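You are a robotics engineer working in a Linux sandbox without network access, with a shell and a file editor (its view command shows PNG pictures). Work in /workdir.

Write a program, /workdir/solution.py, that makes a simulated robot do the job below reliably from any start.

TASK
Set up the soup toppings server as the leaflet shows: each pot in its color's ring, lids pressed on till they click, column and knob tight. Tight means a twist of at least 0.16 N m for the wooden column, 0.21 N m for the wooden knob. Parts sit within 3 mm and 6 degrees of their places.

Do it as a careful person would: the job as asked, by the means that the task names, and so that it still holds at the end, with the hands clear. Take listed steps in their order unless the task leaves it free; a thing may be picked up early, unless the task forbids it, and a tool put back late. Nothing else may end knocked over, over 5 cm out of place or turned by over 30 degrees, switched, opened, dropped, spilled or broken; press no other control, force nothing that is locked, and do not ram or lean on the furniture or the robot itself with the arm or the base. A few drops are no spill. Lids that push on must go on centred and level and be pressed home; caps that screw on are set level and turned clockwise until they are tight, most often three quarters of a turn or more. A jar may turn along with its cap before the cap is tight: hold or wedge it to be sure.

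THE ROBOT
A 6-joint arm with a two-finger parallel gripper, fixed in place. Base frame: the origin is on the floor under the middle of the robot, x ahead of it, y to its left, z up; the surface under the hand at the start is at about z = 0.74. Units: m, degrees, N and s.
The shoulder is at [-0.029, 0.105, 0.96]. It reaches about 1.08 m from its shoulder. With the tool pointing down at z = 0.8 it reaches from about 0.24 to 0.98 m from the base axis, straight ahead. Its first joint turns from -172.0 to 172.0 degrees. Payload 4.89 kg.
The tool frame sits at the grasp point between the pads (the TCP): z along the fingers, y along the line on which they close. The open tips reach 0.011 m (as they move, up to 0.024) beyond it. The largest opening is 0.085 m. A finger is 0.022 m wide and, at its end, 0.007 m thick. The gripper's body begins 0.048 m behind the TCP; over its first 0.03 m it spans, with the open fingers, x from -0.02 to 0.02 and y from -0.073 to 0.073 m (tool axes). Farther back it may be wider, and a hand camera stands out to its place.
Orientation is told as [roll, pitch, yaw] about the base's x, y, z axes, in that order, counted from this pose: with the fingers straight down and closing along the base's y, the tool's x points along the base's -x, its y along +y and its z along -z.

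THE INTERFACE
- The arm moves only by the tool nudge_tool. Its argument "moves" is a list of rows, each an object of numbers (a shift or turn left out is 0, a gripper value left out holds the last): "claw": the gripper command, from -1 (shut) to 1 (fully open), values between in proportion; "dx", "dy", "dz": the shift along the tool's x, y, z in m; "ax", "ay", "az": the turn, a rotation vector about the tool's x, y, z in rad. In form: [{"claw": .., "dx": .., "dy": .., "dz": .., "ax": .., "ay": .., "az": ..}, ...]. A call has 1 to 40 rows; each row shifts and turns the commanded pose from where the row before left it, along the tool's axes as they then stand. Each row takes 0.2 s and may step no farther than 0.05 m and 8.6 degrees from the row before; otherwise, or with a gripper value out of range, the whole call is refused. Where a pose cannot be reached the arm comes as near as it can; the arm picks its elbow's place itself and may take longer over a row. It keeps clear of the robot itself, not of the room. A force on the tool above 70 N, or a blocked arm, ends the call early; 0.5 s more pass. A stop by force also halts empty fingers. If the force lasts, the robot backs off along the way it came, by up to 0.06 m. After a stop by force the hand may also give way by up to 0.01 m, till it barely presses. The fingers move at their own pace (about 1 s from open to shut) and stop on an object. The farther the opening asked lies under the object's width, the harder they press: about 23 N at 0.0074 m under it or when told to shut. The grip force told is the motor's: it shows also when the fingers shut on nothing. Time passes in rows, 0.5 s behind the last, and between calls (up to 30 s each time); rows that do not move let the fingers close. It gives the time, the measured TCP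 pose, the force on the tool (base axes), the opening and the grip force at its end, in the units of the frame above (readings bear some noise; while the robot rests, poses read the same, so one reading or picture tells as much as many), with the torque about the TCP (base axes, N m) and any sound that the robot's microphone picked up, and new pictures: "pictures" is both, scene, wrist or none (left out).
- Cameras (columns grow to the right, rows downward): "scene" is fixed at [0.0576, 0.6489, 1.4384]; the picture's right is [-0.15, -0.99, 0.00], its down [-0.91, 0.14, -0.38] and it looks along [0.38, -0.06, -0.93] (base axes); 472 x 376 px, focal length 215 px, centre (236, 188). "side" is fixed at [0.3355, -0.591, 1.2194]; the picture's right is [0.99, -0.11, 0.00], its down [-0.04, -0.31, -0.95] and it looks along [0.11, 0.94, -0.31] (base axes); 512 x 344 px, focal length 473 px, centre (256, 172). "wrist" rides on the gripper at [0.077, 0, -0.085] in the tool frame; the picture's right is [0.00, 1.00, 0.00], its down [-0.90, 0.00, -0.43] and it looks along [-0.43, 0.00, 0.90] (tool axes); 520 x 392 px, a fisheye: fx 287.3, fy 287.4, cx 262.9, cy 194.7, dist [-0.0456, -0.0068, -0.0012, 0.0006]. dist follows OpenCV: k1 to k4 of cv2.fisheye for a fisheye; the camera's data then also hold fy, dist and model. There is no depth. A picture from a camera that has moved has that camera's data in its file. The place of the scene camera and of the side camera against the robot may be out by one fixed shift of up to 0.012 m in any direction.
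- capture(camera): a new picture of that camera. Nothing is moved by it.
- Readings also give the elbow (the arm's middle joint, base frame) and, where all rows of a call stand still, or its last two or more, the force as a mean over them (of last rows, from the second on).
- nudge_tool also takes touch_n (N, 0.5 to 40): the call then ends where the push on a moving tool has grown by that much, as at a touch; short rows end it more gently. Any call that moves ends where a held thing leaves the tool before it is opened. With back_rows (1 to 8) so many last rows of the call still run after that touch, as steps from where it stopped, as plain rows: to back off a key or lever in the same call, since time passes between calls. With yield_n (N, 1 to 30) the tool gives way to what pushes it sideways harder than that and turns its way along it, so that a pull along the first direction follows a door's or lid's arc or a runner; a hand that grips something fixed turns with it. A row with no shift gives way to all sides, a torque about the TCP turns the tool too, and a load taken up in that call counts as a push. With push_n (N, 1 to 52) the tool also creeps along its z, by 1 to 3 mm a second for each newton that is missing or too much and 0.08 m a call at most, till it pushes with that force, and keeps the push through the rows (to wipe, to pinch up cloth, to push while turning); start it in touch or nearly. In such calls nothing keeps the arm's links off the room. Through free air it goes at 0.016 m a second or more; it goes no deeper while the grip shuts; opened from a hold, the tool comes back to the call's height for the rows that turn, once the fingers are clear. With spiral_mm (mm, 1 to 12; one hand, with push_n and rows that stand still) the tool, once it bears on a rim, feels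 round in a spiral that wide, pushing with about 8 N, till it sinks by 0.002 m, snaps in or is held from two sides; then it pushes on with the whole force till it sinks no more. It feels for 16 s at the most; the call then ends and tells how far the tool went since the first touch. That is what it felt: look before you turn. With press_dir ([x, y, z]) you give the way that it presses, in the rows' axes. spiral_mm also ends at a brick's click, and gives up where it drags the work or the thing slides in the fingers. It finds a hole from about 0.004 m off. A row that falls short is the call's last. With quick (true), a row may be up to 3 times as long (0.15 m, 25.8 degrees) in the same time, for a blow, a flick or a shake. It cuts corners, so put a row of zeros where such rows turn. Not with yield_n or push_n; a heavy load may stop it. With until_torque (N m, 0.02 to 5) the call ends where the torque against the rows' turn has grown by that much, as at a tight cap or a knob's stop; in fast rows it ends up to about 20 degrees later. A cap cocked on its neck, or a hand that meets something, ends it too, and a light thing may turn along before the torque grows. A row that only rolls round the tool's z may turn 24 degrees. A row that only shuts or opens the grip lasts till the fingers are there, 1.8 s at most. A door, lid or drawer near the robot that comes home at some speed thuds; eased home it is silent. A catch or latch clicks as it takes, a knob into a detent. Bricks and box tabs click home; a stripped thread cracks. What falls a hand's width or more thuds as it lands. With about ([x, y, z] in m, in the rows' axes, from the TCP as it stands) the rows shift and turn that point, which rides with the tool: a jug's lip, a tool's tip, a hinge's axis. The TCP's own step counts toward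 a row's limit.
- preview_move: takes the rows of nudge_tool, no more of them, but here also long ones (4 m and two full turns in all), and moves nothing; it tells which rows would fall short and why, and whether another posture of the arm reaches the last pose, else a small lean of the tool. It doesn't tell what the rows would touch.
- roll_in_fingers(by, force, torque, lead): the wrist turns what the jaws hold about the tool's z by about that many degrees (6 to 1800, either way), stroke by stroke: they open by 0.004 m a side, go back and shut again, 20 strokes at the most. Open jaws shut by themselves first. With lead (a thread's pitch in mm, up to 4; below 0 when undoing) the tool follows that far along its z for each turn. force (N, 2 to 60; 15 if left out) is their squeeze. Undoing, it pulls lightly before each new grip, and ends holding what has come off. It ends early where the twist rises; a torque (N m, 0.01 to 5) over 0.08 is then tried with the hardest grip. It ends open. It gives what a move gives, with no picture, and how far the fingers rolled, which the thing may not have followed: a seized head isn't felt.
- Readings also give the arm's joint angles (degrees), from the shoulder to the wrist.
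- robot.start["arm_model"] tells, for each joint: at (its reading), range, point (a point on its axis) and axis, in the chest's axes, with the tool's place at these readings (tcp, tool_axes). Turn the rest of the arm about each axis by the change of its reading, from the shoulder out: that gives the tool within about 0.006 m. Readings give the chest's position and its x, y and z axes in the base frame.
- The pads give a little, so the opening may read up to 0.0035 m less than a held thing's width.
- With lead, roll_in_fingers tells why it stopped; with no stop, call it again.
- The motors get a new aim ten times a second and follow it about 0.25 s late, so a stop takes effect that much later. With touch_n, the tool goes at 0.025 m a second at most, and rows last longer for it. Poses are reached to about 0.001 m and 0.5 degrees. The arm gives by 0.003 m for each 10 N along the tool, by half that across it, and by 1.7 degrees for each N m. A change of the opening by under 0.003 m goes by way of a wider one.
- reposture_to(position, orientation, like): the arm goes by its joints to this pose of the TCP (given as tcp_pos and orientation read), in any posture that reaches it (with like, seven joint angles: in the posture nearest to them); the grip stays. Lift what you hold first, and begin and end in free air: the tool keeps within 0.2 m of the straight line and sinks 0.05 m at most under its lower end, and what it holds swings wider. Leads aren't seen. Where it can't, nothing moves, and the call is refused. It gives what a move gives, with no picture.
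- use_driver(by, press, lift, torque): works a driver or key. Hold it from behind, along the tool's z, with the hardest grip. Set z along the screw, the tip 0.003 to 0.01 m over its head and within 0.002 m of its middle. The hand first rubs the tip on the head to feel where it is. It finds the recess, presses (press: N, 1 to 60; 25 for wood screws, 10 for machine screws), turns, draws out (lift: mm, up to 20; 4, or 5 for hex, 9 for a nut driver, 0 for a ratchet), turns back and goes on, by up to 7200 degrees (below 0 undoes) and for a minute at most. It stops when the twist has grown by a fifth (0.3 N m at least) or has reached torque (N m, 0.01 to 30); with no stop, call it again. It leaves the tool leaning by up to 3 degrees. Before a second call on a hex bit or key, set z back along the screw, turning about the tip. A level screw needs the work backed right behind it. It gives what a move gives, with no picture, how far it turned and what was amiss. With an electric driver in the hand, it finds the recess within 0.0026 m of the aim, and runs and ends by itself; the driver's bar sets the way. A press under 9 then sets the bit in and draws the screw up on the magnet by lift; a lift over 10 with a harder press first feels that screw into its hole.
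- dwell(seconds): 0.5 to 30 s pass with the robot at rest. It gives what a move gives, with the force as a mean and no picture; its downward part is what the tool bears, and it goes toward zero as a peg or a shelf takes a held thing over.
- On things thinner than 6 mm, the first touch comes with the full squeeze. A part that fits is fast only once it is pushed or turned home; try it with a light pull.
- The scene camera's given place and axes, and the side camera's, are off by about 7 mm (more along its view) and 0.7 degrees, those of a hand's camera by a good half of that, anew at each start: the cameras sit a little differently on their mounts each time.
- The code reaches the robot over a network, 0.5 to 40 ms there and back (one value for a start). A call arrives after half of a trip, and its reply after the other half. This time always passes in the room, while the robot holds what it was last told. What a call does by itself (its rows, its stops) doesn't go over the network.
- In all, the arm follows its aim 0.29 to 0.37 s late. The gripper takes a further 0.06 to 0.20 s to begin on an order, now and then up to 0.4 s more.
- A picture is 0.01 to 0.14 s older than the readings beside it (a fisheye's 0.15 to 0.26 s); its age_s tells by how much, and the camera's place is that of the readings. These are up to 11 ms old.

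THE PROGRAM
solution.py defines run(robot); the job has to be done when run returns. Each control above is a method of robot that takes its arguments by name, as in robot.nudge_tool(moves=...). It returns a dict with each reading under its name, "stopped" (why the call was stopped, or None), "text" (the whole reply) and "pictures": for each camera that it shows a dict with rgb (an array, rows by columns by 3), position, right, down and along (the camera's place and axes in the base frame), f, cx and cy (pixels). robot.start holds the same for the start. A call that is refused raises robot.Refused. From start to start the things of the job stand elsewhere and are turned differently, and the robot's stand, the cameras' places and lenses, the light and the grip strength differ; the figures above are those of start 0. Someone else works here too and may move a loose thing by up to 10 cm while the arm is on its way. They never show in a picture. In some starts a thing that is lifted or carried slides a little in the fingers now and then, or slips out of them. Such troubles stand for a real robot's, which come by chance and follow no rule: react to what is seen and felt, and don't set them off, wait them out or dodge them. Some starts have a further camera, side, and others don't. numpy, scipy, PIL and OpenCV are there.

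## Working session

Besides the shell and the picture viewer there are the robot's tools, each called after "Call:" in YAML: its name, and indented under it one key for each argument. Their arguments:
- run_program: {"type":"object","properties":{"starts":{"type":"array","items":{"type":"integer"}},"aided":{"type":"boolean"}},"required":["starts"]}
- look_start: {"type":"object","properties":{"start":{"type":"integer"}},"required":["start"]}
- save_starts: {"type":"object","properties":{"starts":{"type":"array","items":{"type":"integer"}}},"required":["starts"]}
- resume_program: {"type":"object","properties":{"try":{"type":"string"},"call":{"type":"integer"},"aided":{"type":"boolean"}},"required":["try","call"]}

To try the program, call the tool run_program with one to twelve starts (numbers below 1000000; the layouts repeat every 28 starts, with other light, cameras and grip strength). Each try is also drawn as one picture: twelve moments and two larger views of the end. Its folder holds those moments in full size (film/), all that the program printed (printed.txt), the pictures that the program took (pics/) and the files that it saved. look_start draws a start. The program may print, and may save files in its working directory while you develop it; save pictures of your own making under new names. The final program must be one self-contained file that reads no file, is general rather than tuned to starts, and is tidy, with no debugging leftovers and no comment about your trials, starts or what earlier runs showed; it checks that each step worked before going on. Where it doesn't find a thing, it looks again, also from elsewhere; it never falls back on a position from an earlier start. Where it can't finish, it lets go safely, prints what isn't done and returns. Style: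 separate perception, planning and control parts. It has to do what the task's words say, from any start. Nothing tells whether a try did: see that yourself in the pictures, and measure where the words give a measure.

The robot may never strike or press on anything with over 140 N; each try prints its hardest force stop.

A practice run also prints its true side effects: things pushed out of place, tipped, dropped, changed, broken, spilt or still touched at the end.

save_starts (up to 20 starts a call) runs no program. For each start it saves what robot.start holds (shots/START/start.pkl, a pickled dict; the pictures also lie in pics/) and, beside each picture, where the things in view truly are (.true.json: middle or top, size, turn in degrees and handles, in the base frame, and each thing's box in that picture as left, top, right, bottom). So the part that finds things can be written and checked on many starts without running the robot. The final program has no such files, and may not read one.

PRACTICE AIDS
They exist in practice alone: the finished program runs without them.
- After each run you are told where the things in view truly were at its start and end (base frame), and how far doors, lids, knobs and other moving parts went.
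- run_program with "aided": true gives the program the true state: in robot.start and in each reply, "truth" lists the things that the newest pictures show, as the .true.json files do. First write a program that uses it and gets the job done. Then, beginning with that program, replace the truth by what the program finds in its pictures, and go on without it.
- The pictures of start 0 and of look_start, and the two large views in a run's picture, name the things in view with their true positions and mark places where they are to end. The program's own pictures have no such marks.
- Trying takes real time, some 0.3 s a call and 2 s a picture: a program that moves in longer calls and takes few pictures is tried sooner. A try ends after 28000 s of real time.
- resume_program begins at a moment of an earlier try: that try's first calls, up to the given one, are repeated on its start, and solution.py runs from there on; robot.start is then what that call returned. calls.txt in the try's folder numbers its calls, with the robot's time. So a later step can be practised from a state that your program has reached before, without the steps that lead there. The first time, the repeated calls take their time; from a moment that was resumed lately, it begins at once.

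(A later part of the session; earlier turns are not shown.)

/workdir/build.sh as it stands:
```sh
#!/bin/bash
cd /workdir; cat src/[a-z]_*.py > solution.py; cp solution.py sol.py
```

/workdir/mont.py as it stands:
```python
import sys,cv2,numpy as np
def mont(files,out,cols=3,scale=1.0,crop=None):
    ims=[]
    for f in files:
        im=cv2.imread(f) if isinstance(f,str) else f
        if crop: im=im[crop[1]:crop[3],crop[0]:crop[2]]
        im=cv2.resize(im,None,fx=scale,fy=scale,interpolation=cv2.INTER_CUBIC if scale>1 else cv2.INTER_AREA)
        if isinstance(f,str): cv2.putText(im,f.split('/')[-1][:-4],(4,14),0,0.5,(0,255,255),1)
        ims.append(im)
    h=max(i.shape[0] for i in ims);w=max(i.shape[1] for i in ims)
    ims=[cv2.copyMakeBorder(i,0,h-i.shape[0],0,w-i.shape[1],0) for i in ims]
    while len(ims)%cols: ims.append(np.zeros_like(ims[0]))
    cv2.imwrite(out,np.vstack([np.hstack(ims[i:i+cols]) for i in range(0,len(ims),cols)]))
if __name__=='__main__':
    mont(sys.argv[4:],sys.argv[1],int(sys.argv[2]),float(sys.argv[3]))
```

```bash
cd /workdir; cat src/i_control.py src/k_lookout.py
```

```text
# ======================================================================================
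# Control
# ======================================================================================

class Trouble(Exception):
    """A step did not work."""


class Dropped(Trouble):
    """The held part has left the fingers."""


class Arm:
    """Moves the tool, and keeps the newest readings."""

    MAX_ROWS = 40

    def __init__(self, robot):
        self.robot = robot
        self.kinematics = Kinematics(robot.start)
        self.reading = robot.start
        self.mount = np.eye(4)
        self.sounds = ""
        self.carrying = False

    @property
    def pose(self):
        axes = Rotation.from_euler("xyz", self.reading["orientation"], degrees=True).as_matrix()
        return frame(self.reading["tcp_pos"], axes) @ POINTING_DOWN

    @property
    def opening(self):
        return self.reading["gripper_width"]

    @property
    def snapped(self):
        """Whether a lid has clicked since the sounds were last cleared."""
        return "snap" in self.sounds

    def call(self, name, **arguments):
        """Runs one control; returns why it was stopped, or None."""
        self.reading = getattr(self.robot, name)(**arguments)
        self.sounds += str(self.reading.get("heard") or "")
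        if self.carrying and "left the tool" in (self.reading["stopped"] or ""):
            raise Dropped("the part slipped out of the fingers")
        return self.reading["stopped"]

    def run_rows(self, rows, **options):
        for first in range(0, len(rows), self.MAX_ROWS):
            if self.call("nudge_tool", moves=rows[first:first + self.MAX_ROWS], **options):
                break
        return self.reading["stopped"]

    def move(self, *targets, step=0.045, twist=8.0, opening=None, rest=1, **options):
        """Goes from the measured pose through the targets, pausing at each."""
        rows = []
        for start, target in zip((self.pose, *targets), targets):
            poses = self.kinematics.line(start, target, step, twist)
            for change in np.linalg.inv(poses[:-1]) @ poses[1:]:
                values = np.r_[place_of(change), Rotation.from_matrix(change[:3, :3]).as_rotvec()]
                rows.append(dict(zip(("dx", "dy", "dz", "ax", "ay", "az"), map(float, values))))
            rows += [{} for _ in range(rest)]
        if opening is not None:
            rows[0]["claw"] = self.claw(opening)
        return self.run_rows(rows, **options)

    def slide(self, offset, step=0.002, **options):
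        """Shifts the tool along the base's axes, on top of whatever it presses with."""
        count = int(np.ceil(np.linalg.norm(offset) / step + 1e-9))
        row = dict(zip(("dx", "dy", "dz"), map(float, self.pose[:3, :3].T @ offset / count)))
        return self.run_rows([dict(row) for _ in range(count)], **options)

    def settle(self, target, point=(0, 0, 0), within=0.0004, **options):
        """Goes to the target, and corrects till a point of the tool stands over its place."""
        stopped = self.move(target, step=0.01, **options)
        for _ in range(6):
            error = apply(target, point) - apply(self.pose, point)
            if stopped or (np.hypot(*error[:2]) < within and abs(error[2]) < 0.001):
                break
            stopped = self.slide(0.6 * error, **options)
        return stopped

    def roll(self, angle, pace=23.0, **options):
        """Rolls the tool about its z, by up to pace degrees a row; a positive angle screws in."""
        count = int(np.ceil(abs(angle) / pace + 1e-9))
        return self.run_rows([{"az": float(np.radians(angle / count))} for _ in range(count)], **options)

    @staticmethod
    def claw(opening):
        return float(np.clip(2 * opening / FULL_OPENING - 1, -1, 1))

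    def set_opening(self, opening):
        self.run_rows([{"claw": self.claw(opening)}])
        return self.opening

    def force(self):
        """The mean force on the tool at rest."""
        self.call("dwell", seconds=0.8)
        return np.array(self.reading.get("mean force", self.reading["force"]), float)

    def twist(self, count):
        """The mean of so many readings of the torque against screwing in, the newest reading first."""
        values = [self.reading["ft_torque"][2]]
        while len(values) < count:
            self.call("dwell", seconds=0.5)
            values.append(self.reading["ft_torque"][2])
        return float(np.mean(values))

    def view(self):
        """The hand camera's picture, once the arm has come to rest."""
        self.run_rows([{}], pictures="wrist")
        return View(self.reading["pictures"]["wrist"], self.pose, self.opening, self.mount)


# ======================================================================================
# Task: looking round
# ======================================================================================

SURVEY_HEIGHT = 1.06
# Distance from the robot, and bearing from the server's.
SURVEY_STOPS = [(0.45, -14), (0.45, -44), (0.68, -46), (0.80, -32), (0.80, -15),
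                (0.80, 15), (0.80, 32), (0.68, 46), (0.45, 44), (0.45, 14)]
# Yaw from the server's bearing, pitch, roll and distance.
CALIBRATION_STOPS = [(-110, 10, 0, 0.29), (-50, 25, 0, 0.25), (0, -10, 0, 0.27), (0, 10, 20, 0.28),
                     (50, 25, 0, 0.30), (110, 10, -15, 0.26)]
SEARCH_STOPS = [(-120, -5, 0, 0.32), (-60, -8, 0, 0.32), (0, 15, 0, 0.36), (0, -12, 0, 0.32),
                (60, -8, 0, 0.32), (120, -5, 0, 0.32)]


class Lookout:
    """Takes the hand, with its camera, from place to place, and keeps the scene up to date."""

    def __init__(self, arm):
        self.arm = arm
        self.scene = Scene(shift(*arm.pose[:2, 3], TABLE_GUESS + SLAB_HEIGHT))
        self.planner = Planner(arm.kinematics, self.scene)
        self.held = self.hold = None    # the part in the hand, and its pose in the tool frame

    def note_hold(self, part=None, hold=None):
        self.held, self.hold, self.arm.carrying = part, hold, part is not None

    def bearing_of(self, point):
        return bearing(point - self.arm.kinematics.origin)

    def travel(self, goal, opening=None):
        """Goes to the goal by a clear way; the last leg starts afresh from the measured pose."""
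        widest = max(self.arm.opening, opening or 0.0)
        corners = self.planner.route(self.arm.pose, goal, widest, self.held, self.hold)
        if corners is None:
            raise Trouble("no clear way for the hand")
        corners = [pose for pose, before in zip(corners, [self.arm.pose] + corners)
                   if not np.allclose(pose, before, atol=1e-4)] or [goal]
        stopped = len(corners) > 1 and self.arm.move(*corners[:-1], opening=opening)
        if stopped or self.arm.move(goal, step=0.035, opening=opening):
            raise Trouble(f"the hand was stopped on its way: {self.arm.reading['stopped']}")
        if self.held and self.arm.opening < 0.35 * HANDLING[self.held.kind].width:
            raise Dropped("the fingers are empty")

    def look_from(self, pose, opening=None):
        self.travel(pose, opening)
        return self.arm.view()

    def look_at(self, point, stops):
        """Views of the point; each stop is a yaw from its bearing, a pitch, a roll and a distance."""
        opening, views = None if self.held else FULL_OPENING, []
        for yaw, pitch, roll, distance in stops:
            pose = self.planner.viewpoint(point, self.bearing_of(point) + yaw, distance, FULL_OPENING, pitch, roll)
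            if pose is not None:
                views.append(self.look_from(pose, opening))
        return views

    def high_pose(self, distance, direction, yaw=0.0, height=SURVEY_HEIGHT):
        xy = (self.arm.kinematics.origin + distance * heading(direction))[:2]
        return tool_pose((*xy, height), direction + yaw)

    def sweep(self, yaw=0.0, height=SURVEY_HEIGHT):
        """Views of the whole table."""
        middle = self.bearing_of(place_of(self.scene.server))
        poses = [self.high_pose(distance, middle + aside, yaw, height) for distance, aside in SURVEY_STOPS]
        return [self.look_from(pose, FULL_OPENING) for pose in poses if self.planner.is_free(pose, FULL_OPENING)]

    def sweeps(self):
        """Ever new sets of views of the table, lower than the first and from other sides."""
        for yaw, height in ((35, 0.96), (-35, 0.98), (0, 0.93)):
            yield self.sweep(yaw, height)

    def spot_server(self, guess):
        """The server's rough pose, sought from high up: first where it is guessed, then farther round."""
        for aside, distance in ((0, 0.5), (0, 0.62), (-30, 0.5), (30, 0.5), (60, 0.5), (-60, 0.5)):
            view = self.look_from(self.high_pose(distance, self.bearing_of(guess) + aside))
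            pose, score = find_server(view, self.scene.table)
            if score > 0.15:
                return pose
        raise Trouble("the server is not to be seen")

    def survey(self):
        """Finds the server, the leaflet and the parts, and fits the hand camera's mount."""
        arm, scene = self.arm, self.scene
        guess, _ = find_server(View(arm.robot.start["pictures"]["scene"]), TABLE_GUESS)
        arm.move(raised(arm.pose, max(SURVEY_HEIGHT - arm.pose[2, 3], 0)), opening=FULL_OPENING)
        scene.server = self.spot_server(place_of(arm.pose if guess is None else guess))
        views = self.sweep()
        facing = self.bearing_of(place_of(scene.server))
        scene.leaflet = find_leaflet(views, scene.server, facing)
        scene.server = fit_server(scene.server, showing(views, scene.server), ())
        views += self.look_at(place_of(scene.server), CALIBRATION_STOPS)
        scene.server, arm.mount = calibrate(scene.server, showing(views, scene.server))
        for view in views:
            view.mount = arm.mount
        scene.leaflet = find_leaflet(views, scene.server, facing)
        if not self.add_parts(views, COUNTS):
            self.add_parts(views + next(self.sweeps()), COUNTS)

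    def add_parts(self, views, kinds):
        """Looks in the views for the parts that are not yet known; returns whether all are known now."""
        scene = self.scene
        plan = Plan(place_of(scene.server), 0.72)
        for kind in kinds:
            missing = COUNTS[kind] - len(scene.all_of(kind))
            if missing:
                scene.parts += detect(kind, views, plan, scene, missing)
                if kind == "pot":
                    name_colours(scene)
        return all(len(scene.all_of(kind)) == COUNTS[kind] for kind in kinds)

    def need_all(self, kind):
        """Makes sure that all the parts of this kind are known."""
        if len(self.scene.all_of(kind)) < COUNTS[kind] and not any(self.add_parts(v, [kind]) for v in self.sweeps()):
            raise Trouble(f"a {kind} is not to be seen")

    def guesses(self, part, near):
        """Where a lost part may be: round the given place, then round the server, then on the whole table."""
        scene, server = self.scene, place_of(self.scene.server)
        for spot in [near, server][:1 + (flat_distance(near, server) > 0.05)]:
            views = self.look_at(np.r_[spot[:2], server[2]], SEARCH_STOPS)
            yield from whereabouts(part, views, Plan(spot, 0.28), scene)[:2]
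            yield from perches(part, views, spot, scene)[:3]
        for views in self.sweeps():
            yield from whereabouts(part, views, Plan(server, 0.72), scene)[:3]

    def search(self, part, near):
        """Finds a part anew that is not where it was."""
        for guess in self.guesses(part, near):
            part.pose, part.views, part.strayed = guess.pose, guess.views, True
            part.in_holder, part.perched = guess.in_holder, guess.perched
            if self.confirm(part, self.close_views(part)) and is_at_rest(part, self.scene, part):
                return
        raise Trouble(f"the {part.name} is not to be seen")

    def close_views(self, part):
        """Views of the part from close by; of one that has fallen, from all round."""
        if not (part.lying or part.perched):
            return self.look_at(part.middle, [(-45, -5, 0, 0.2), (30, -5, 0, 0.2)])
        lengthways = wrap(bearing(part.pose[:3, 2]) - self.bearing_of(part.middle), 180)
        yaws = sorted((wrap(lengthways + aside) for aside in (-40, 40, 180)), key=abs, reverse=True)
        return self.look_at(part.middle, [(yaw, -15, 0, 0.19) for yaw in yaws])

    def confirm(self, part, views):
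        """Whether close views show the part about where it is thought to be; if so, it is measured in them."""
        seen = examine(part, views, self.scene) if views else None
        if seen is None:
            return False
        part.pose, part.views, part.match = seen.pose, seen.views, seen.match
        if part.kind == "pot" and not part.lying:
            part.pose, _ = read_label(part, part.views, self.scene.solids(part))
        if part.kind != "spoon":
            return True
        if part.in_holder:
            pose, match = read_bowl(part, views, play=0.0009)
            part.pose = frame(place_of(part.pose), pose[:3, :3])
        else:
            part.pose, match = measure_fallen_spoon(part, views, self.scene)
        print("INBOWL", round(match, 2))
        if match > BOWL_MATCH or (part.in_holder and self.check_spoon(part)):
            return True
        self.scene.vacate(part)
        return False

    def check_spoon(self, spoon):
        """Whether pictures show the bowl where the spoon stands; if so, its pose is turned as they show it."""
        edgeways = wrap(yaw_of(spoon.pose) - self.bearing_of(spoon.middle), 180)
        for stops in ([(edgeways, 17), (edgeways, -8)], [(-45, -5), (30, -5)], [(-15, -15), (70, 5)]):
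            views = self.look_at(apply(spoon.pose, BOWL.centre), [(yaw, pitch, 0, 0.17) for yaw, pitch in stops])
            pose, spoon.match = read_bowl(spoon, views, play=0.0027)
            print("BOWL", round(wrap(yaw_of(pose) - yaw_of(self.scene.server))), round(spoon.match, 2), np.round((place_of(pose) - place_of(spoon.pose)) * 1000, 1))
            if spoon.match > BOWL_MATCH:
                spoon.pose = frame(place_of(spoon.pose), pose[:3, :3])
                return True
        spoon.match = 0.0
        return False

    def check_server(self, view):
        """Whether the view shows the server where it was; if not, it is measured anew from several sides."""
        scene = self.scene

        def others():
            return [solid for part in scene.parts if part.placed for solid in solids_of(part.body, part.pose)]

        if server_is_at(scene.server, [view], others() + solids_of(self.held.body, self.arm.pose @ self.hold)):
            return True
        for spot in (lambda _: scene.server, self.spot_server):
            scene.move_server(spot(place_of(scene.server)))
            views = self.look_at(place_of(scene.server), [(yaw, 5, 0, 0.34) for yaw in (-100, -35, 35, 100)])
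            pose = fit_server(scene.server, views, others())
            if server_is_at(pose, views, others()):
                scene.move_server(pose)
                return False
        raise Trouble("the server is not to be seen")
```

```bash
cd /workdir; cat src/m_task.py
```

```text
# ======================================================================================
# Task: handling the parts
# ======================================================================================

# Where a part is tried, one place after the other, if it does not go in at once; in units of its play.
SEARCH_PATTERN = [np.zeros(3)] + [r * heading(a) for r, first in ((1, 0), (2, 30))
                                  for a in first + np.array([0, 180, 60, 240, 120, 300])]


class Fitter(Lookout):
    """Takes a part, sets it in its place, and makes sure that it sits there."""

    ATTEMPTS = 6

    def install(self, part, seat_in_server):
        """Brings the part to its seat, which is given in the server's frame."""
        for _ in range(self.ATTEMPTS):
            try:
                turned = self.pick_up(part, self.scene.server @ seat_in_server)
                if not self.set_in(seat_in_server @ turned):
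                    print(f"The {part.name} does not go in; taking it anew.")
                    self.put_aside()
                elif (part.kind == "lid" and self.arm.snapped) or self.check_seated(part):
                    return
                else:
                    print(f"The {part.name} does not sit right; taking it again.")
            except Dropped:
                print(f"The {part.name} slipped out of the fingers; looking for it.")
                self.find_dropped(part, self.scene.server @ seat_in_server)
        raise Trouble(f"the {part.name} does not stay in its place")

    def find_dropped(self, part, seat):
        """Finds the part that has left the fingers; it may have come down on its seat, or back into its holder."""
        last, holders = place_of(self.arm.pose @ self.hold), self.scene.holders
        way_back = place_of(part.pose) - last
        self.note_hold()
        self.arm.set_opening(HANDLING[part.kind].release)
        self.withdraw()
        if flat_distance(last, place_of(seat)) < 0.01:
            part.pose = raised(seat, HANDLING[part.kind].thread)
            if self.check_seated(part):
                part.placed = False
                return
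        if part.kind == "spoon" and holders and flat_distance(last, place_of(holders[-1])) < 0.03:
            part.pose, part.in_holder = holders.pop(), True
        else:
            # The hand has gone on a little since the part fell.
            part.pose = shift(*last[:2], self.scene.table)
            self.search(part, last + unit(way_back) * min(np.linalg.norm(way_back), 0.05))

    def pick_up(self, part, seat):
        """Takes the part so that it can go to its seat; returns how it will be turned there.

        Where no grip does that, the part is first stood or laid on a clearing, or else drawn into the open.
        """
        searched, futile = False, []
        for _ in range(8):
            shunned = []
            grip = self.take(part, seat, "seat", shunned)
            if grip:
                return grip.turn
            if not self.move_to_clearing(part, shunned):
                if searched and not self.drag(part, futile):
                    break
                self.search(part, part.middle)
                searched = True
        raise Trouble(f"the {part.name} cannot be gripped where it is")

    def move_to_clearing(self, part, shunned):
        """Stands the part on a clearing, or else lays it there; returns whether it could be gripped for that."""
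        for purpose in ("stand", "lay"):
            clearing = self.planner.choose_clearing(part, purpose)
            grip = self.take(part, clearing, purpose, shunned)
            if grip:
                self.set_down(clearing, grip.turn)
                return True
        return False

    def drag(self, part, futile):
        """Draws the part along under the shut fingertips; returns whether there was a way to."""
        arm, plan = self.arm, None if part.in_holder else self.planner.choose_drag(part, futile)
        if plan is None:
            return False
        tool, way = plan
        futile.append(way)
        self.travel(tool @ shift(z=-STANDOFF), 0.0)
        if not arm.move(raised(tool, 0.008), step=0.005, touch_n=3):
            arm.slide(-(tool[2, 3] - self.scene.table) * UP, touch_n=2)
        arm.slide(way, step=0.004, push_n=3, press_dir=list(-arm.pose[2, :3]), touch_n=10)
        arm.slide(0.004 * UP)
        self.withdraw()
        part.pose = moved(part.pose, way)
        return True

    def take(self, part, seat, purpose, shunned):
        """Grips and lifts the part; returns the grip, or None if none suits the seat or gets a hold.

        The tool poses at which the fingers get no hold are added to shunned.
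        """
        misses = 0
        for _ in range(self.ATTEMPTS):
            grip = self.planner.choose_grip(part, seat, self.arm.pose, shunned, purpose)
            if grip and not self.inspect(part, grip):
                print(f"The {part.name} is not where it was; looking for it.")
                self.search(part, part.middle)
                continue
            grip = self.planner.choose_grip(part, seat, self.arm.pose, shunned, purpose)
            if not grip:
                break
            if self.grasp(part, part.pose @ grip.tool, grip.opening):
                self.note_taken(part, grip)
                if not (purpose == "seat" and self.is_on_thread(seat)):
                    self.arm.move(raised(self.arm.pose, LIFT), step=0.012)
                return grip
            shunned.append(part.pose @ grip.tool)
            misses += 1
            if misses == 2:
                break
        return None

    def inspect(self, part, grip):
        """Measures the part from close by, on the way to the grip; returns whether it is still there."""
        if part.kind == "spoon" and not (part.in_holder or part.lying or part.perched):
            return self.check_spoon(part)
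        approach = part.pose @ grip.tool @ shift(z=-STANDOFF)
        if part.kind == "spoon" or part.lying or part.perched or angle_between(approach[:3, 2], -UP) > 52:
            views = self.close_views(part)
        else:
            poses = self.planner.beside(approach, grip.opening, self.arm.pose), approach
            wide = max(grip.opening, 0.06)
            views = [self.look_from(pose, wide if self.planner.is_free(pose, wide) else grip.opening)
                     for pose in poses if pose is not None]
        return self.confirm(part, views)

    def grasp(self, part, tool, opening):
        """Goes down to the tool pose and shuts the fingers; returns whether they hold the part."""
        arm, approach = self.arm, tool @ shift(z=-STANDOFF)
        self.travel(approach, opening)
        if not arm.move(tool @ shift(z=-0.005), step=0.005, touch_n=3):
            arm.settle(tool, within=0.0009, touch_n=4)
        if np.linalg.norm(place_of(arm.pose) - place_of(tool)) < (0.004 if part.lying else 0.0022):
            # A lying spoon is so thin that the fingertips must go right down to what it lies on.
            if part.lying and part.kind == "spoon" and arm.slide(-0.004 * UP, step=0.001, touch_n=2):
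                arm.slide(0.001 * UP)
            if -0.004 < arm.set_opening(0) - HANDLING[part.kind].width < 0.003:
                return True
            arm.set_opening(opening)
        arm.move(approach, step=0.015)
        return False

    def note_taken(self, part, grip):
        """Notes how the part sits in the fingers, which have centred it."""
        off = apply(inverse(self.arm.pose), place_of(part.pose @ grip.tool))
        self.note_hold(part, moved(inverse(grip.tool), off * (1, 0, 1)))
        self.scene.vacate(part)

    def is_on_thread(self, seat):
        """Whether the held part is one that screws on, and stands on its stud."""
        handling = HANDLING[self.held.kind]
        near = flat_distance(place_of(self.arm.pose @ self.hold), place_of(seat)) < 0.005
        return handling.tight > 0 and near and self.gap_over(seat) < handling.entry

    def hover(self, seat, height):
        """Brings the held part over the seat and measures how it sits in the fingers; returns the view."""
        view = self.look_from(raised(seat, height) @ inverse(self.hold))
        if self.held.kind != "spoon":
            self.hold = measure_hold(self.held, self.hold, view)
        return view

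    def gap_over(self, seat):
        return (self.arm.pose @ self.hold)[2, 3] - seat[2, 3]

    def sink(self, seat, force=3.0):
        """Lowers the held part till it meets something; returns how far over the seat it then is."""
        self.arm.slide(-(max(self.gap_over(seat), 0) + 0.002 + 0.0004 * force) * UP, touch_n=force)
        return self.gap_over(seat)

    def aim_at(self, seat, height):
        self.arm.settle(raised(seat, height) @ inverse(self.hold), point=place_of(self.hold), touch_n=5)

    def set_down(self, clearing, turned):
        """Sets the held part down on a free place, turned as given; an upright spoon goes into a holder."""
        part, place = self.held, clearing @ turned
        self.hover(place, HANDLING[part.kind].entry + HOVER)
        if part.kind == "spoon" and tilt_of(place) < 45:
            if not self.insert(place):
                raise Trouble("the spoon does not go into a holder")
            self.scene.holders = [pose for pose in self.scene.holders if pose is not clearing]
            part.in_holder = True
        else:
            self.aim_at(place, 0.005)
            self.sink(place)
        self.let_go(place)
        if part.lying:
            part.pose = clearing
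            self.search(part, place_of(clearing))

    def put_aside(self):
        """Sets the held part down on a free place."""
        clearing = self.planner.choose_clearing(self.held)
        turned = self.planner.choose_turn(self.held, self.hold, raised(clearing, 0.01))
        if turned is None:
            raise Trouble(f"there is no place to set the {self.held.name} down")
        self.set_down(clearing, turned)

    def let_go(self, pose):
        """Opens the fingers and draws the hand back; the part is left at the given pose."""
        part = self.held
        part.pose = pose
        self.note_hold()
        self.arm.set_opening(HANDLING[part.kind].release)
        self.withdraw()

    def withdraw(self):
        clear = self.arm.pose @ shift(z=-STANDOFF)
        if self.arm.move(clear, step=0.018):
            self.arm.move(clear, step=0.018)

    def set_in(self, seat_in_server):
        """Sets the held part into its seat, fastens it as it needs, and lets go; returns whether it went in."""
        part, handling = self.held, HANDLING[self.held.kind]
        if not (self.is_on_thread(self.scene.server @ seat_in_server) or self.bring_in(seat_in_server)):
            return False
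        seat = part.pose = self.scene.server @ seat_in_server
        if handling.tight:
            self.screw_down(seat)
        if part.kind == "lid" and not self.arm.snapped:
            self.sink(seat, force=12.0)
        self.let_go(seat)
        if part.kind == "lid":
            self.press_home(part)
        part.placed = True
        return True

    def bring_in(self, seat_in_server):
        """Takes the held part to its seat, wherever the server now stands, and into it; returns whether it is in."""
        height = HANDLING[self.held.kind].entry + HOVER
        for _ in range(2):
            if not self.check_server(self.hover(self.scene.server @ seat_in_server, height)):
                self.hover(self.scene.server @ seat_in_server, height)
            if self.insert(self.scene.server @ seat_in_server):
                return True
            self.arm.move(raised(self.arm.pose, HOVER), step=0.012)
        return False

    def insert(self, seat):
        """Lowers the held part into its seat, feeling for the way in; returns whether it got there."""
        arm, handling = self.arm, HANDLING[self.held.kind]
        arm.sounds = ""
        for offset in SEARCH_PATTERN:
            self.aim_at(moved(seat, handling.play * offset), handling.entry + 0.003)
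            unloaded = arm.force()
            gap = self.sink(seat)
            if gap > handling.entry - 0.0025 and handling.tight:
                arm.run_rows([{}, {}, {}], push_n=8, spiral_mm=3)
                gap = self.gap_over(seat)
                if gap > handling.entry - 0.0025 and self.thread_holds(unloaded):
                    return True
            if gap < handling.entry - 0.0025:
                break
        else:
            return False
        for _ in range(6):
            if gap < handling.thread + 0.0013 or arm.snapped:
                break
            aside = (arm.force() - unloaded) * (1, 1, 0)
            arm.slide(0.0003 * aside * min(1.0, 3.0 / np.linalg.norm(aside)) + 0.0005 * UP)
            gap = self.sink(seat)
        return gap < handling.thread + 0.003 or arm.snapped or handling.tight > 0 or self.is_well_in(seat)

    def is_well_in(self, seat):
        """Whether the held part, which has met something early, is so far in that it may be let go."""
        entry = HANDLING[self.held.kind].entry
        if self.held.kind == "spoon":
            return self.gap_over(seat) < entry - 0.006
        self.hold = measure_hold(self.held, self.hold, self.arm.view())
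        pose = self.arm.pose @ self.hold
        return (self.gap_over(seat) < entry - 0.0025 and tilt_of(pose) < 6
                and flat_distance(place_of(pose), place_of(seat)) < 0.003)

    def thread_holds(self, unloaded):
        """Whether the thread has taken the part that is pressed onto it; that is tried with a light pull."""
        self.arm.slide(0.005 * UP, step=0.001)
        if (self.arm.force() - unloaded)[2] > -4:
            return False
        self.arm.slide(-0.003 * UP, step=0.001)
        return True

    def press_home(self, lid):
        """Unless the lid has clicked, presses it with both fingertips on its rim till it does."""
        arm, opening = self.arm, 0.04
        tips = shift(z=lid.shape.height) @ POINTING_DOWN @ shift(z=-fingertip_reach(opening))
        tools = [tool for tool in lid.pose @ TURNS @ tips if arm.kinematics.reaches(raised(tool, 0.03))]
        nearest = sorted(tools, key=lambda tool: abs(arm.kinematics.roll(tool) - arm.kinematics.roll(arm.pose)))
        for tool, force in zip(nearest[::12], (25, 32, 38)):
            if arm.snapped:
                return
            self.travel(raised(tool, 0.03), opening)
            arm.settle(raised(tool, 0.013), within=0.001)
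            arm.slide(-(0.016 + 0.0004 * force) * UP, touch_n=force)
            self.withdraw()
        if not arm.snapped:
            print("A lid was pressed hard but no click was heard.")

    def check_seated(self, part):
        """Whether pictures show the part on its seat; if it sits higher or aslant, its pose is the measured one."""
        if part.kind == "spoon":
            part.placed = self.check_spoon(part)
            return part.placed
        seat, others = part.pose, self.scene.solids(part)
        part.views = [self.arm.view()]
        for stops in ([(40, -10, 0, 0.24)], [(-40, -10, 0, 0.24)], []):
            pose, match = measure_seated(part, seat, part.views, others)
            off = place_of(pose) - place_of(seat)
            print("SEATED", part.name, np.round(off * 1000, 1), round(match, 2))
            upright = part.kind != "pot" or not part.strayed or roughness(pose, part.views[:1], []) >= ROUGH
            if upright and match > LOOKS[part.kind].match and np.hypot(*off[:2]) < 0.0028 and off[2] < 0.0018:
                return True
            part.views += self.look_at(part.middle, stops)
        seen = measure(part, part.views, self.scene, part)
        if seen.lowest > seat[2, 3] - 0.003:
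            part.pose = seen.pose
        part.placed = False
        return False

    def regrip(self, part, angle):
        """Takes the standing part anew, upright, so that the hand can roll by as much of the angle as may be."""
        arm = self.arm
        tool = self.planner.choose_stroke(part, angle)
        arm.set_opening(HANDLING[part.kind].width + 0.014)
        arm.roll(arm.kinematics.roll(tool) - arm.kinematics.roll(arm.pose))
        arm.settle(tool, within=0.0005)
        unloaded = arm.twist(2)
        if abs(arm.set_opening(0) - HANDLING[part.kind].width) > 0.004:
            raise Trouble(f"the fingers get no hold on the {part.name}")
        self.hold = inverse(arm.pose) @ part.pose
        return unloaded

    def screw_down(self, seat):
        """Turns the held part down its thread, stroke by stroke, and then tight."""
        arm, part, handling = self.arm, self.held, HANDLING[self.held.kind]
        turned, stops = 0.0, 0
        for stroke in range(14):
            part.pose = raised(seat, max(handling.thread - turned / 360 * THREAD_PITCH, 0))
            if stroke or angle_between(arm.pose[:3, 2], -UP) > 2:
                self.regrip(part, 360)
                arm.slide(-THREAD_PITCH * UP)
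            before = arm.kinematics.roll(arm.pose)
            stops = stops + 1 if arm.roll(self.planner.roll_room(part, arm.pose, 360), until_torque=0.1) else 0
            turned += arm.kinematics.roll(arm.pose) - before
            if stops > (0 if turned > 0.5 * 360 * handling.thread / THREAD_PITCH else 2):
                part.pose = seat
                if self.tighten(part):
                    return
        raise Trouble(f"the {part.name} does not get tight")

    def tighten(self, part):
        """Twists in small steps till the wrist feels well over the twist that makes the part tight."""
        arm, tight = self.arm, HANDLING[part.kind].tight
        unloaded, twists, most = self.regrip(part, 180), [0.0, 0.0], 0.0
        arm.roll(90, pace=3, until_torque=tight)
        while most < 1.6 * tight and len(twists) < 32:
            arm.roll(2.5)
            twists.append(arm.twist(1) - unloaded)
            most = max(most, np.mean(twists[-3:]))
        print("TIGHT", part.name, round(most, 3), round(unloaded, 3), np.round(twists[2:], 2))
        return most > tight + 0.05

    def label_error(self, pot, ring):
        """Measures where the pot stands in its ring; returns by how much its label is turned from the leaflet's way."""
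        seat, others = self.scene.server @ ring, self.scene.solids(pot)
        ahead = yaw_of(seat) + 90 - self.bearing_of(pot.middle)
        for asides in ((-55, 55), (180,), (0,)):
            yaws = sorted((wrap(ahead + aside) for aside in asides), key=abs)
            pot.views += self.look_at(pot.middle, [(yaw, -15, 0, 0.2) for yaw in yaws])
            pose, _ = measure_seated(pot, seat, pot.views, others, rise=0.0)
            offset = place_of(pose) - place_of(seat)
            pot.pose = moved(seat, offset * min(0.7, RING_PLAY / (np.linalg.norm(offset) + 1e-9)))
            pose, margin = read_label(pot, pot.views, others)
            if margin > 3:
                break
        print("LABEL", pot.name, round(wrap(yaw_of(pose) - yaw_of(seat)), 1), round(margin, 1), len(pot.views), np.round(offset * 1000, 1))
        pot.views = []
        return wrap(yaw_of(pose) - yaw_of(seat)) if margin > 1 else 0.0

    def face_label_ahead(self, pot, ring):
        """Turns a pot in its ring till its label faces the way that the leaflet shows."""
        handling = HANDLING[pot.kind]
        for _ in range(4):
            error = self.label_error(pot, ring)
            if abs(error) < 3.5:
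                return
            tool = self.planner.choose_stroke(pot, error)
            if self.grasp(pot, tool, handling.width + np.mean(handling.spare)):
                self.arm.roll(self.planner.roll_room(pot, tool, error), pace=10)
                self.arm.set_opening(handling.release)
                self.withdraw()
            if not self.check_seated(pot):
                self.install(pot, ring)


# ======================================================================================
# Task: the leaflet's steps
# ======================================================================================

class Assembly(Fitter):
    """The steps of the leaflet, in its order."""

    def easiest(self, kind, seat_of):
        """Of the loose parts of this kind, the one that can be gripped best."""
        def cost(part):
            grip = self.planner.choose_grip(part, self.scene.server @ seat_of(part), self.arm.pose)
            return grip.cost if grip else np.inf

        self.need_all(kind)
        return min(self.scene.loose(kind), key=cost)

    def set_pots(self):
        def ring_of(pot):
            return RING_PLACES[list(HUES).index(pot.colour)]

        for _ in range(COUNTS["pot"]):
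            pot = self.easiest("pot", ring_of)
            self.install(pot, ring_of(pot))
            self.face_label_ahead(pot, ring_of(pot))

    def press_on_lids(self):
        for pot in self.scene.all_of("pot"):
            seat = inverse(self.scene.server) @ raised(pot.pose, LID_SEAT)
            self.install(self.easiest("lid", lambda _: seat), seat)

    def stack(self, kind):
        self.need_all(kind)
        self.install(self.scene.all_of(kind)[0], shift(z=STACK_SEATS[kind]))

    def set_spoons(self):
        for socket in SOCKET_PLACES:
            spoon = self.easiest("spoon", lambda _: socket)
            for _ in range(3):
                self.install(spoon, socket)
                if abs(wrap(yaw_of(spoon.pose) - yaw_of(self.scene.server))) < 5:
                    break

    def steps(self):
        return [("finding the parts", self.survey),
                ("the pots in their rings", self.set_pots),
                ("the lids on the pots", self.press_on_lids),
                ("the column", lambda: self.stack("column")),
                ("the dish", lambda: self.stack("dish")),
                ("the knob", lambda: self.stack("knob")),
                ("the spoons in their sockets", self.set_spoons)]

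    def stand_clear(self):
        """Sets down whatever is in the hand, and takes the hand up and away from the server."""
        try:
            if self.held and not self.is_on_thread(self.held.pose):
                self.put_aside()
        except Trouble:
            self.arm.carrying = False
            self.sink(shift(z=self.scene.table))
        if self.held:
            self.let_go(self.arm.pose @ self.hold)
        self.travel(self.high_pose(0.42, self.bearing_of(place_of(self.scene.server))))


def run(robot):
    job = Assembly(Arm(robot))
    steps = job.steps()
    for done, (name, step) in enumerate(steps):
        try:
            step()
        except (Trouble, robot.Refused) as trouble:
            print(f"Stopped: {trouble}. Not done: {', '.join(name for name, _ in steps[done:])}.")
            break
        print(f"Done: {name}.")
    try:
        job.stand_clear()
    except (Trouble, robot.Refused) as trouble:
        print(f"The hand could not be taken clear: {trouble}.")
```

```bash
cd /workdir; cat t_w1.py; cat dbg_head.py; cat dev.py; ls runs | tail -40; ls shots | head -50; df -h . | tail -1
```

```text
from dev import *
import re
ims=[]
seen=set()
for run in sorted(glob.glob('runs/0[12][0-9]_start*'))[::-1]:
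    s=int(run.split('start')[1]); f=glob.glob(run+'/d*_detect_pot.pkl')
    if not f or not glob.glob(run+'/trace.txt'): continue
    try: views,sc,_=load(sorted(f)[0])
    except Exception as e: continue
    kin=Kinematics(pickle.load(open(f'shots/{s%28}/start.pkl','rb')))
    P=[];N=[]
    for l in open(run+'/trace.txt'):
        if l.startswith('#'):
            a=re.findall(r'\[[^\]]*\]',l[l.rindex('}')+1:] if '}' in l else l); P.append(toolpose(dict(tcp_pos=eval(a[0]),orientation=eval(a[1])))); N.append(l.split()[0]+' '+l.split()[3][-30:])
    W=apply(inverse(sc.leaflet),np.array(kin.wrist(np.array(P))))
    i=np.unravel_index(np.argmin(W[...,1]),W.shape[:2]); j=np.unravel_index(np.argmax(W[...,0]),W.shape[:2])
    print(run[5:],'base',np.round(apply(inverse(sc.leaflet),kin.origin)[:2],2),'ymin',np.round(W[i],3),N[i[1]],'xmax %.3f'%W[j][0],'ymax %.2f'%W[...,1].max())
    if s%28 not in seen and len(ims)<6:
        seen.add(s%28)
        x,y=np.meshgrid(np.arange(-1.0,0.6,0.004),np.arange(-1.0,1.0,0.004),indexing='ij')
        pts=apply(sc.leaflet,np.dstack([x,y,0*x])); tot=0;cnt=0
        for v in views[:10]:
            px=v.project(pts); w=(v.sample(px,v.free)*v.in_picture(px)*unit(pts-v.eye)[...,2]**4)[...,None]; tot=tot+v.sample(px)*w; cnt=cnt+w
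        im=(tot/(cnt+1e-6))[:,:,::-1].astype(np.uint8).copy()
        for k in range(0,500,25): im[::6,k]=(0,255,255) if k==250 else (255,255,0)
        for k in range(0,400,25): im[k,::6]=(0,255,255) if k==250 else (255,255,0)
        ims.append(im)
mont(ims,'v/v1.png',3)


# ---- development wrapper
import pickle, time, traceback
class LogRobot:
    def __init__(s,r): s.r=r; s.start=r.start; s.Refused=r.Refused; s.n=0; s.f=open('trace.txt','w'); s.pics=0; s.truth={}; s.t0=time.time()
    def __getattr__(s,name):
        def f(**kw):
            import sys
            d=getattr(s.r,name)(**kw); s.n+=1
            fr=sys._getframe(1); st=[]
            while fr and fr.f_code.co_name not in ('run','_run'):
                st.append(fr.f_code.co_name); fr=fr.f_back
            st=[x for x in st if x not in('call','run_rows','<lambda>','<listcomp>')][:4][::-1]
            o={k:v for k,v in kw.items() if k not in('moves','pictures')}
            if d.get('pictures'):
                s.pics+=1
                for t in (d.get('truth') or {}).get('things',[]) if isinstance(d.get('truth'),dict) else d.get('truth') or []: s.truth[t['name']]=t
            print(f"#{s.n} t{d['t']} W{time.time()-s.t0:.0f} {'>'.join(st)} r{len(kw.get('moves',[]))} {o if o else ''} {d['tcp_pos']} {d['orientation']} F{d.get('mean force',d['force'])} T{d['ft_torque']} w{d['gripper_width']}",'PIC' if d.get('pictures') else '',(d['stopped'] or '').split(';')[0].replace('the force on the tool changed by as much as was asked','touch'),d.get('heard') or '',file=s.f,flush=True)
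            return d
        return f
import builtins
def print(*a,**k):
    if 'file' in k: return builtins.print(*a,**k)
    builtins.print('   >>',*a,file=ROBOT.f,flush=True)
    if not (isinstance(a[0],str) and a[0].isupper()) and not str(a[0]).startswith('Done') and not ('RATE' in globals() and 'slipped' in a[0]): builtins.print(f'#{ROBOT.n}',*a)
def dump(name,*things):
    import zlib
    def pack(x):
        if isinstance(x,View): return ('view',cv2.imencode('.png',x.rgb)[1],{k:v for k,v in x.__dict__.items() if k not in('rgb','image','free')})
        if isinstance(x,Part): return ('part',{k:pack(v) for k,v in x.__dict__.items()})
        if isinstance(x,Scene): return ('scene',x.server,x.leaflet,[pack(dataclasses.replace(p,views=[])) for p in x.parts],x.holders,x.clearings)
        if isinstance(x,list): return [pack(y) for y in x]
        return x
    pickle.dump([pack(t) for t in things],open(f'd{ROBOT.n:04d}_{name}.pkl','wb'))
_examine=examine
def examine(part,views,scene):
    dump('examine',part,views,scene); s=_examine(part,views,scene)
    print('EXAMINE',part.name,np.round(place_of(part.pose),4),'NONE' if s is None else f'{np.round((place_of(s.pose)-place_of(part.pose))*1000,1)} {"P"*part.perched} t{tilt_of(s.pose):.0f} m{s.match:.2f}')
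    return s
_measure_hold=measure_hold
def measure_hold(part,hold,view):
    dump('hold',part,hold,view); h=_measure_hold(part,hold,view)
    print('HOLD',part.name,np.round((place_of(h)-place_of(hold))*1000,1),f'{angle_between(h[:3,2],hold[:3,2]):.1f}')
    return h
_detect=detect
def detect(kind,views,plan,scene,count):
    if kind=='pot' or len(scene.parts)>=17 and kind!='knob' or any(p.placed for p in scene.parts): dump('detect_'+kind,views,scene,None)
    f=_detect(kind,views,plan,scene,count)
    print('DETECT',kind,count,[f'{np.round(place_of(p.pose),3)} t{tilt_of(p.pose):.0f} m{p.match:.2f}' for p in f])
    return f
_whereabouts=whereabouts
def whereabouts(part,views,plan,scene):
    dump('where_'+part.kind,views,scene,[p is part for p in scene.parts].index(True),plan.xy.mean((0,1)),ROBOT.truth)
    f=_whereabouts(part,views,plan,scene)
    print('WHERE',part.name,[f'{np.round(p.middle,3)} t{tilt_of(p.pose):.0f} m{p.match:.2f}' for p in f])
    return f
_perches=perches
def perches(part,views,centre,scene):
    f=_perches(part,views,centre,scene)
    print('PERCHES',part.name,[f'{np.round(p.middle,3)} t{tilt_of(p.pose):.0f} m{p.match:.2f}' for p in f])
    return f
_measure_seated=measure_seated
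def measure_seated(part,seat,views,others,**k):
    dump('seated',part,seat,views); return _measure_seated(part,seat,views,others,**k)
_choose=Planner.choose_grip
def _choose_grip(self,part,seat,present,shunned=(),purpose='seat'):
    import sys
    g=_choose(self,part,seat,present,shunned,purpose)
    if sys._getframe(1).f_code.co_name=='take': print('GRIP',part.name,purpose,g and f'cost {g.cost:.1f} pitch {angle_between(g.tool[:3,2],-UP):.0f} open {g.opening:.3f} turn {yaw_of(g.turn):.0f}')
    return g
Planner.choose_grip=_choose_grip
_run=run
def run(robot):
    global ROBOT
    ROBOT=LogRobot(robot)
    try: _run(ROBOT)
    except Exception: builtins.print(traceback.format_exc()[-1200:])
    builtins.print(f'calls {ROBOT.n} pics {ROBOT.pics} cpu {time.process_time():.0f} wall {time.time()-ROBOT.t0:.0f} mem {__import__('resource').getrusage(0).ru_maxrss//1024}')
DUMP=dump
from sol import *
import pickle, json, glob
from mont import mont
R0=np.diag([-1.,1,-1])
def toolpose(r): return frame(r['tcp_pos'],Rotation.from_euler('xyz',r['orientation'],degrees=True).as_matrix()@R0)
def mkview(r,mount=None): return View(r['pictures']['wrist'],toolpose(r),r['gripper_width'],mount)
def overlay(view,items,scale=3,size=None,others=(),centre=None):
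    im=cv2.resize(view.rgb[:,:,::-1],None,fx=scale,fy=scale,interpolation=cv2.INTER_CUBIC)
    allp=[]
    for body,pose in items:
        p,_=visible_edges(body,pose,view,others,0.002)
        uv=(view.project(p)+0.5)*scale-0.5; allp.append(uv)
        for u in uv: cv2.circle(im,(int(u[0]*16),int(u[1]*16)),10,(255,255,0),-1,cv2.LINE_AA,4)
    if size:
        allp=np.concatenate(allp)
        c=(allp.min(0)+allp.max(0))/2 if len(allp) else (view.project(place_of(items[0][1]))*scale)
        if centre is not None: c=view.project(np.array(centre,float))*scale
        M=np.float32([[1,0,int(size/2-c[0])],[0,1,int(size/2-c[1])]])
        im=cv2.warpAffine(im,M,(size,size))
    return im
def fit_dims(make,x0,views,sig,blurs=(2,1.5,1,0.7,0.7),**kw):
    """make(x)->(body,pose). dims through numeric derivative of unfiltered edge points"""
    x=np.array(x0,float);sig=np.array(sig,float)
    for blur in blurs:
        N=np.diag(1/sig**2);data=[]
        body,pose=make(x)
        for v in views:
            p,t=visible_edges(body,pose,v,(),0.0015)
            if len(p)<4: continue
            pr=EdgeProbe(v,p,t,np.ceil(2.5*blur+1),kw.get('contrast',10))
            def allpts(b,po):
                return np.concatenate([apply(po@l,s.edges(apply(inverse(po@l),v.eye),0.0015)[0]) for s,l in b if s.rims or s.sides])
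            from scipy.spatial import cKDTree
            J=[]
            for i in range(len(x)):
                y=x.copy();y[i]+=1e-3;q=allpts(*make(y));_,j=cKDTree(q).query(p)
                J.append(np.clip(np.sum((q[j]-p)*pr.gain,1)/1e-3,-10,10))
            data.append((pr,np.array(J).T))
        ch=np.zeros(len(x))
        for _ in range(15):
            A=N.copy();b=-(x-x0)/sig**2
            for pr,J in data:
                t,w=pr.pull(J@ch,blur);A+=(J.T*w)@J/2;b+=(J.T*w)@t/2
            ch=np.linalg.solve(A,b)
        x=x+ch
    return x,np.sqrt(np.diag(np.linalg.inv(A)))
def truth(s):
    th={}
    for c in ['scene','side','wrist']:
        for t in json.load(open(f'shots/{s%28}/pics/000_{c}.true.json'))['things']: th[(t['name'],tuple(t['centre']))]=t
    return list(th.values())
SURV=[1,2,3,4,5,6,7,8,9,10,11,12,15,16,19,21]
def survey(s,mount=None):
    log=pickle.load(open(glob.glob(f'runs/01[12]_start{s}/log.pkl')[0],'rb'))
    return [mkview(d,mount) for n,k,d in log if d.get('pictures')]
def tpose(t):
    return shift(*t['centre'])@turn('z',t['yaw'])
def tserver(s):
    t=[t for t in truth(s) if 'server' in t['name']][0]
    return shift(*t['centre'][:2],.762)@turn('z',t['yaw'])
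def mstr(m): return f"{np.round(m[:3,3]*1000,1)} {np.round(np.degrees(Rotation.from_matrix(m[:3,:3]).as_rotvec()),2)}"
np.set_printoptions(suppress=True,linewidth=200,precision=4)
def unpack(x):
    if isinstance(x,list): return [unpack(y) for y in x]
    if isinstance(x,tuple) and x and isinstance(x[0],str):
        if x[0]=='view':
            v=View.__new__(View);v.__dict__.update(x[2]);v.rgb=cv2.imdecode(x[1],1);v.image=cv2.GaussianBlur(v.rgb.astype(np.float32),(0,0),0.6);return v
        if x[0]=='part': return Part(**{k:unpack(v) for k,v in x[1].items()})
        if x[0]=='scene': return Scene(x[1],x[2],unpack(x[3]),x[4],x[5])
    return x
def load(pattern):
    return unpack(pickle.load(open(sorted(glob.glob(pattern))[0],'rb')))
017_start17
017_start18
017_start2
017_start20
017_start21
017_start22
017_start23
017_start24
017_start25
017_start26
018_start1
018_start10
018_start12
018_start14
018_start4
018_start7
019_start10
019_start12
019_start14
019_start2
019_start5
019_start9
020_start27
020_start28
020_start29
020_start30
020_start31
020_start32
020_start33
020_start34
021_start11
021_start13
021_start15
021_start16
021_start19
021_start7
021_start8
021_start9
022_start10
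022_start7
0
1
10
11
12
13
14
15
16
17
18
19
2
20
21
22
23
24
25
26
27
3
4
5
6
7
8
9
/dev/vda        252G  7.4G   74G  10% /
```

```bash
cd /workdir; ./build.sh; python3 t_w1.py
```

```text
022_start7 base [-0.83 -0.12] ymin [-0.443 -0.533  0.562] #8 sweep>look_from>travel>move xmax 0.056 ymax 0.44
022_start10 base [-0.87  0.01] ymin [-0.346 -0.674  0.292] #297 inspect>look_from>travel>move xmax -0.088 ymax 0.53
021_start9 base [-0.87 -0.08] ymin [-0.258 -0.55   0.285] #449 inspect>look_from>travel>move xmax 0.005 ymax 0.52
021_start8 base [-0.76 -0.05] ymin [-0.257 -0.514  0.56 ] #8 sweep>look_from>travel>move xmax 0.027 ymax 0.62
021_start7 base [-0.83 -0.12] ymin [-0.155 -0.544  0.33 ] #563 inspect>look_from>travel>move xmax 0.045 ymax 0.68
021_start19 base [-0.76 -0.13] ymin [-0.345 -0.521  0.56 ] #9 survey>sweep>look_from>view xmax 0.062 ymax 0.49
021_start16 base [-0.88  0.08] ymin [-0.333 -0.481  0.329] #598 inspect>look_from>travel>move xmax -0.014 ymax 0.53
021_start15 base [-0.79 -0.04] ymin [-0.401 -0.632  0.26 ] #681 set_down>let_go>withdraw>move xmax 0.072 ymax 0.51
021_start13 base [-0.82 -0.01] ymin [-0.237 -0.519  0.283] #736 install>pick_up>take>move xmax 0.037 ymax 0.73
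021_start11 base [-0.88 -0.08] ymin [-0.365 -0.567  0.512] #614 look_at>look_from>travel>move xmax 0.000 ymax 0.48
020_start34 base [-0.86 -0.12] ymin [-0.241 -0.531  0.396] #369 inspect>look_from>travel>move xmax -0.024 ymax 0.48
020_start33 base [-0.83 -0.02] ymin [-0.279 -0.518  0.333] #325 take>grasp>travel>move xmax 0.030 ymax 0.48
020_start32 base [-0.78  0.01] ymin [-0.339 -0.485  0.374] #222 inspect>look_from>travel>move xmax 0.054 ymax 0.54
020_start31 base [-0.83 -0.02] ymin [-0.334 -0.51   0.361] #465 take>grasp>travel>move xmax 0.030 ymax 0.51
020_start30 base [-0.82 -0.06] ymin [-0.339 -0.538  0.333] #305 take>grasp>travel>move xmax 0.052 ymax 0.57
020_start29 base [-0.83 -0.05] ymin [-0.214 -0.555  0.299] #337 install>pick_up>take>move xmax 0.030 ymax 0.46
020_start28 base [-0.83 -0.11] ymin [-0.424 -0.504  0.563] #8 sweep>look_from>travel>move xmax -0.030 ymax 0.51
020_start27 base [-0.83  0.04] ymin [-0.278 -0.473  0.461] #543 hover>look_from>travel>move xmax 0.044 ymax 0.53
019_start9 base [-0.87 -0.08] ymin [-0.5   -0.502  0.562] #11 survey>sweep>look_from>view xmax -0.052 ymax 0.48
019_start5 base [-0.83 -0.03] ymin [-0.294 -0.522  0.334] #209 inspect>look_from>travel>move xmax -0.049 ymax 0.48
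019_start2 base [-0.82 -0.06] ymin [-0.313 -0.516  0.559] #8 sweep>look_from>travel>move xmax -0.027 ymax 0.46
019_start14 base [-0.84 -0.08] ymin [-0.204 -0.539  0.313] #218 inspect>look_from>travel>move xmax -0.019 ymax 0.46
019_start12 base [-0.75 -0.16] ymin [-0.315 -0.525  0.563] #10 sweep>look_from>travel>move xmax 0.052 ymax 0.45
019_start10 base [-0.87  0.01] ymin [-0.365 -0.442  0.561] #8 sweep>look_from>travel>move xmax -0.084 ymax 0.54
018_start7 base [-0.83 -0.12] ymin [-0.438 -0.533  0.483] #354 sweep>look_from>travel>move xmax -0.001 ymax 0.44
018_start4 base [-0.78  0.02] ymin [-0.298 -0.457  0.564] #8 sweep>look_from>travel>move xmax -0.000 ymax 0.56
018_start14 base [-0.84 -0.08] ymin [-0.465 -0.512  0.562] #8 sweep>look_from>travel>move xmax -0.031 ymax 0.46
018_start12 base [-0.75 -0.17] ymin [-0.312 -0.53   0.562] #10 sweep>look_from>travel>move xmax 0.052 ymax 0.44
018_start10 base [-0.87  0.01] ymin [-0.367 -0.442  0.561] #8 sweep>look_from>travel>move xmax -0.058 ymax 0.54
018_start1 base [-0.83 -0.05] ymin [-0.333 -0.511  0.564] #8 sweep>look_from>travel>move xmax -0.031 ymax 0.49
017_start26 base [-0.87 -0.05] ymin [-0.393 -0.559  0.399] #683 inspect>look_from>travel>move xmax -0.009 ymax 0.47
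017_start25 base [-0.78 -0.07] ymin [-0.29  -0.536  0.563] #8 sweep>look_from>travel>move xmax 0.069 ymax 0.45
017_start24 base [-0.83  0.03] ymin [-0.381 -0.484  0.559] #9 survey>sweep>look_from>view xmax 0.015 ymax 0.51
017_start23 base [-0.77 -0.12] ymin [-0.398 -0.545  0.478] #514 sweep>look_from>travel>move xmax 0.054 ymax 0.45
017_start22 base [-0.82 -0.16] ymin [-0.371 -0.596  0.345] #354 take>grasp>travel>move xmax 0.039 ymax 0.46
017_start21 base [-0.89  0.13] ymin [-0.348 -0.423  0.255] #420 take>grasp>settle>move xmax -0.000 ymax 0.59
017_start20 base [-0.79 -0.06] ymin [-0.341 -0.609  0.399] #521 inspect>look_from>travel>move xmax 0.078 ymax 0.41
017_start2 base [-0.82 -0.06] ymin [-0.266 -0.553  0.397] #269 inspect>look_from>travel>move xmax 0.029 ymax 0.49
017_start18 base [-0.82 -0.06] ymin [-0.352 -0.498  0.263] #275 take>grasp>settle>move xmax 0.009 ymax 0.50
017_start17 base [-0.82 -0.13] ymin [-0.437 -0.554  0.562] #8 sweep>look_from>travel>move xmax -0.020 ymax 0.43
017_start14 base [-0.84 -0.08] ymin [-0.358 -0.54   0.347] #274 take>grasp>travel>move xmax -0.043 ymax 0.46
017_start13 base [-0.82 -0.01] ymin [-0.242 -0.542  0.325] #337 take>grasp>travel>move xmax 0.055 ymax 0.48
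016_start21 base [-0.9   0.12] ymin [-0.446 -0.389  0.562] #8 sweep>look_from>travel>move xmax -0.050 ymax 0.59
016_start2 base [-0.82 -0.06] ymin [-0.309 -0.52   0.559] #8 sweep>look_from>travel>move xmax -0.028 ymax 0.46
016_start17 base [-0.82 -0.13] ymin [-0.438 -0.552  0.562] #8 sweep>look_from>travel>move xmax -0.021 ymax 0.45
016_start14 base [-0.84 -0.08] ymin [-0.265 -0.558  0.295] #113 take>grasp>travel>move xmax -0.044 ymax 0.47
016_start13 base [-0.82 -0.01] ymin [-0.248 -0.529  0.298] #118 take>grasp>travel>move xmax -0.044 ymax 0.48
016_start10 base [-0.87  0.01] ymin [-0.368 -0.438  0.562] #8 sweep>look_from>travel>move xmax -0.087 ymax 0.54
015_start9 base [-0.87 -0.07] ymin [-0.293 -0.521  0.274] #144 take>grasp>travel>move xmax -0.052 ymax 0.48
015_start8 base [-0.76 -0.06] ymin [-0.257 -0.518  0.564] #13 survey>sweep>look_from>view xmax 0.028 ymax 0.45
015_start7 base [-0.83 -0.13] ymin [-0.437 -0.538  0.466] #150 sweep>look_from>travel>move xmax -0.028 ymax 0.44
015_start6 base [-0.86 -0.12] ymin [-0.468 -0.524  0.561] #8 sweep>look_from>travel>move xmax -0.033 ymax 0.45
015_start5 base [-0.83 -0.02] ymin [-0.279 -0.517  0.333] #93 take>grasp>travel>move xmax -0.052 ymax 0.49
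015_start4 base [-0.78  0.02] ymin [-0.299 -0.457  0.564] #9 survey>sweep>look_from>view xmax 0.015 ymax 0.52
015_start21 base [-0.9   0.13] ymin [-0.448 -0.387  0.562] #8 sweep>look_from>travel>move xmax -0.051 ymax 0.59
015_start2 base [-0.82 -0.06] ymin [-0.31  -0.519  0.561] #8 sweep>look_from>travel>move xmax -0.029 ymax 0.46
015_start12 base [-0.75 -0.16] ymin [-0.314 -0.528  0.562] #10 sweep>look_from>travel>move xmax 0.053 ymax 0.44
015_start11 base [-0.88 -0.08] ymin [-0.387 -0.539  0.561] #8 sweep>look_from>travel>move xmax -0.084 ymax 0.43
015_start10 base [-0.88  0.01] ymin [-0.366 -0.441  0.561] #9 survey>sweep>look_from>view xmax -0.090 ymax 0.54
015_start1 base [-0.83 -0.04] ymin [-0.335 -0.51   0.563] #8 sweep>look_from>travel>move xmax -0.033 ymax 0.47
014_start3 base [-0.83 -0.02] ymin [-0.335 -0.492  0.56 ] #8 r8 xmax -0.047 ymax 0.51
014_start0 base [-0.83 -0.11] ymin [-0.425 -0.504  0.561] #8 r8 xmax -0.031 ymax 0.52
```

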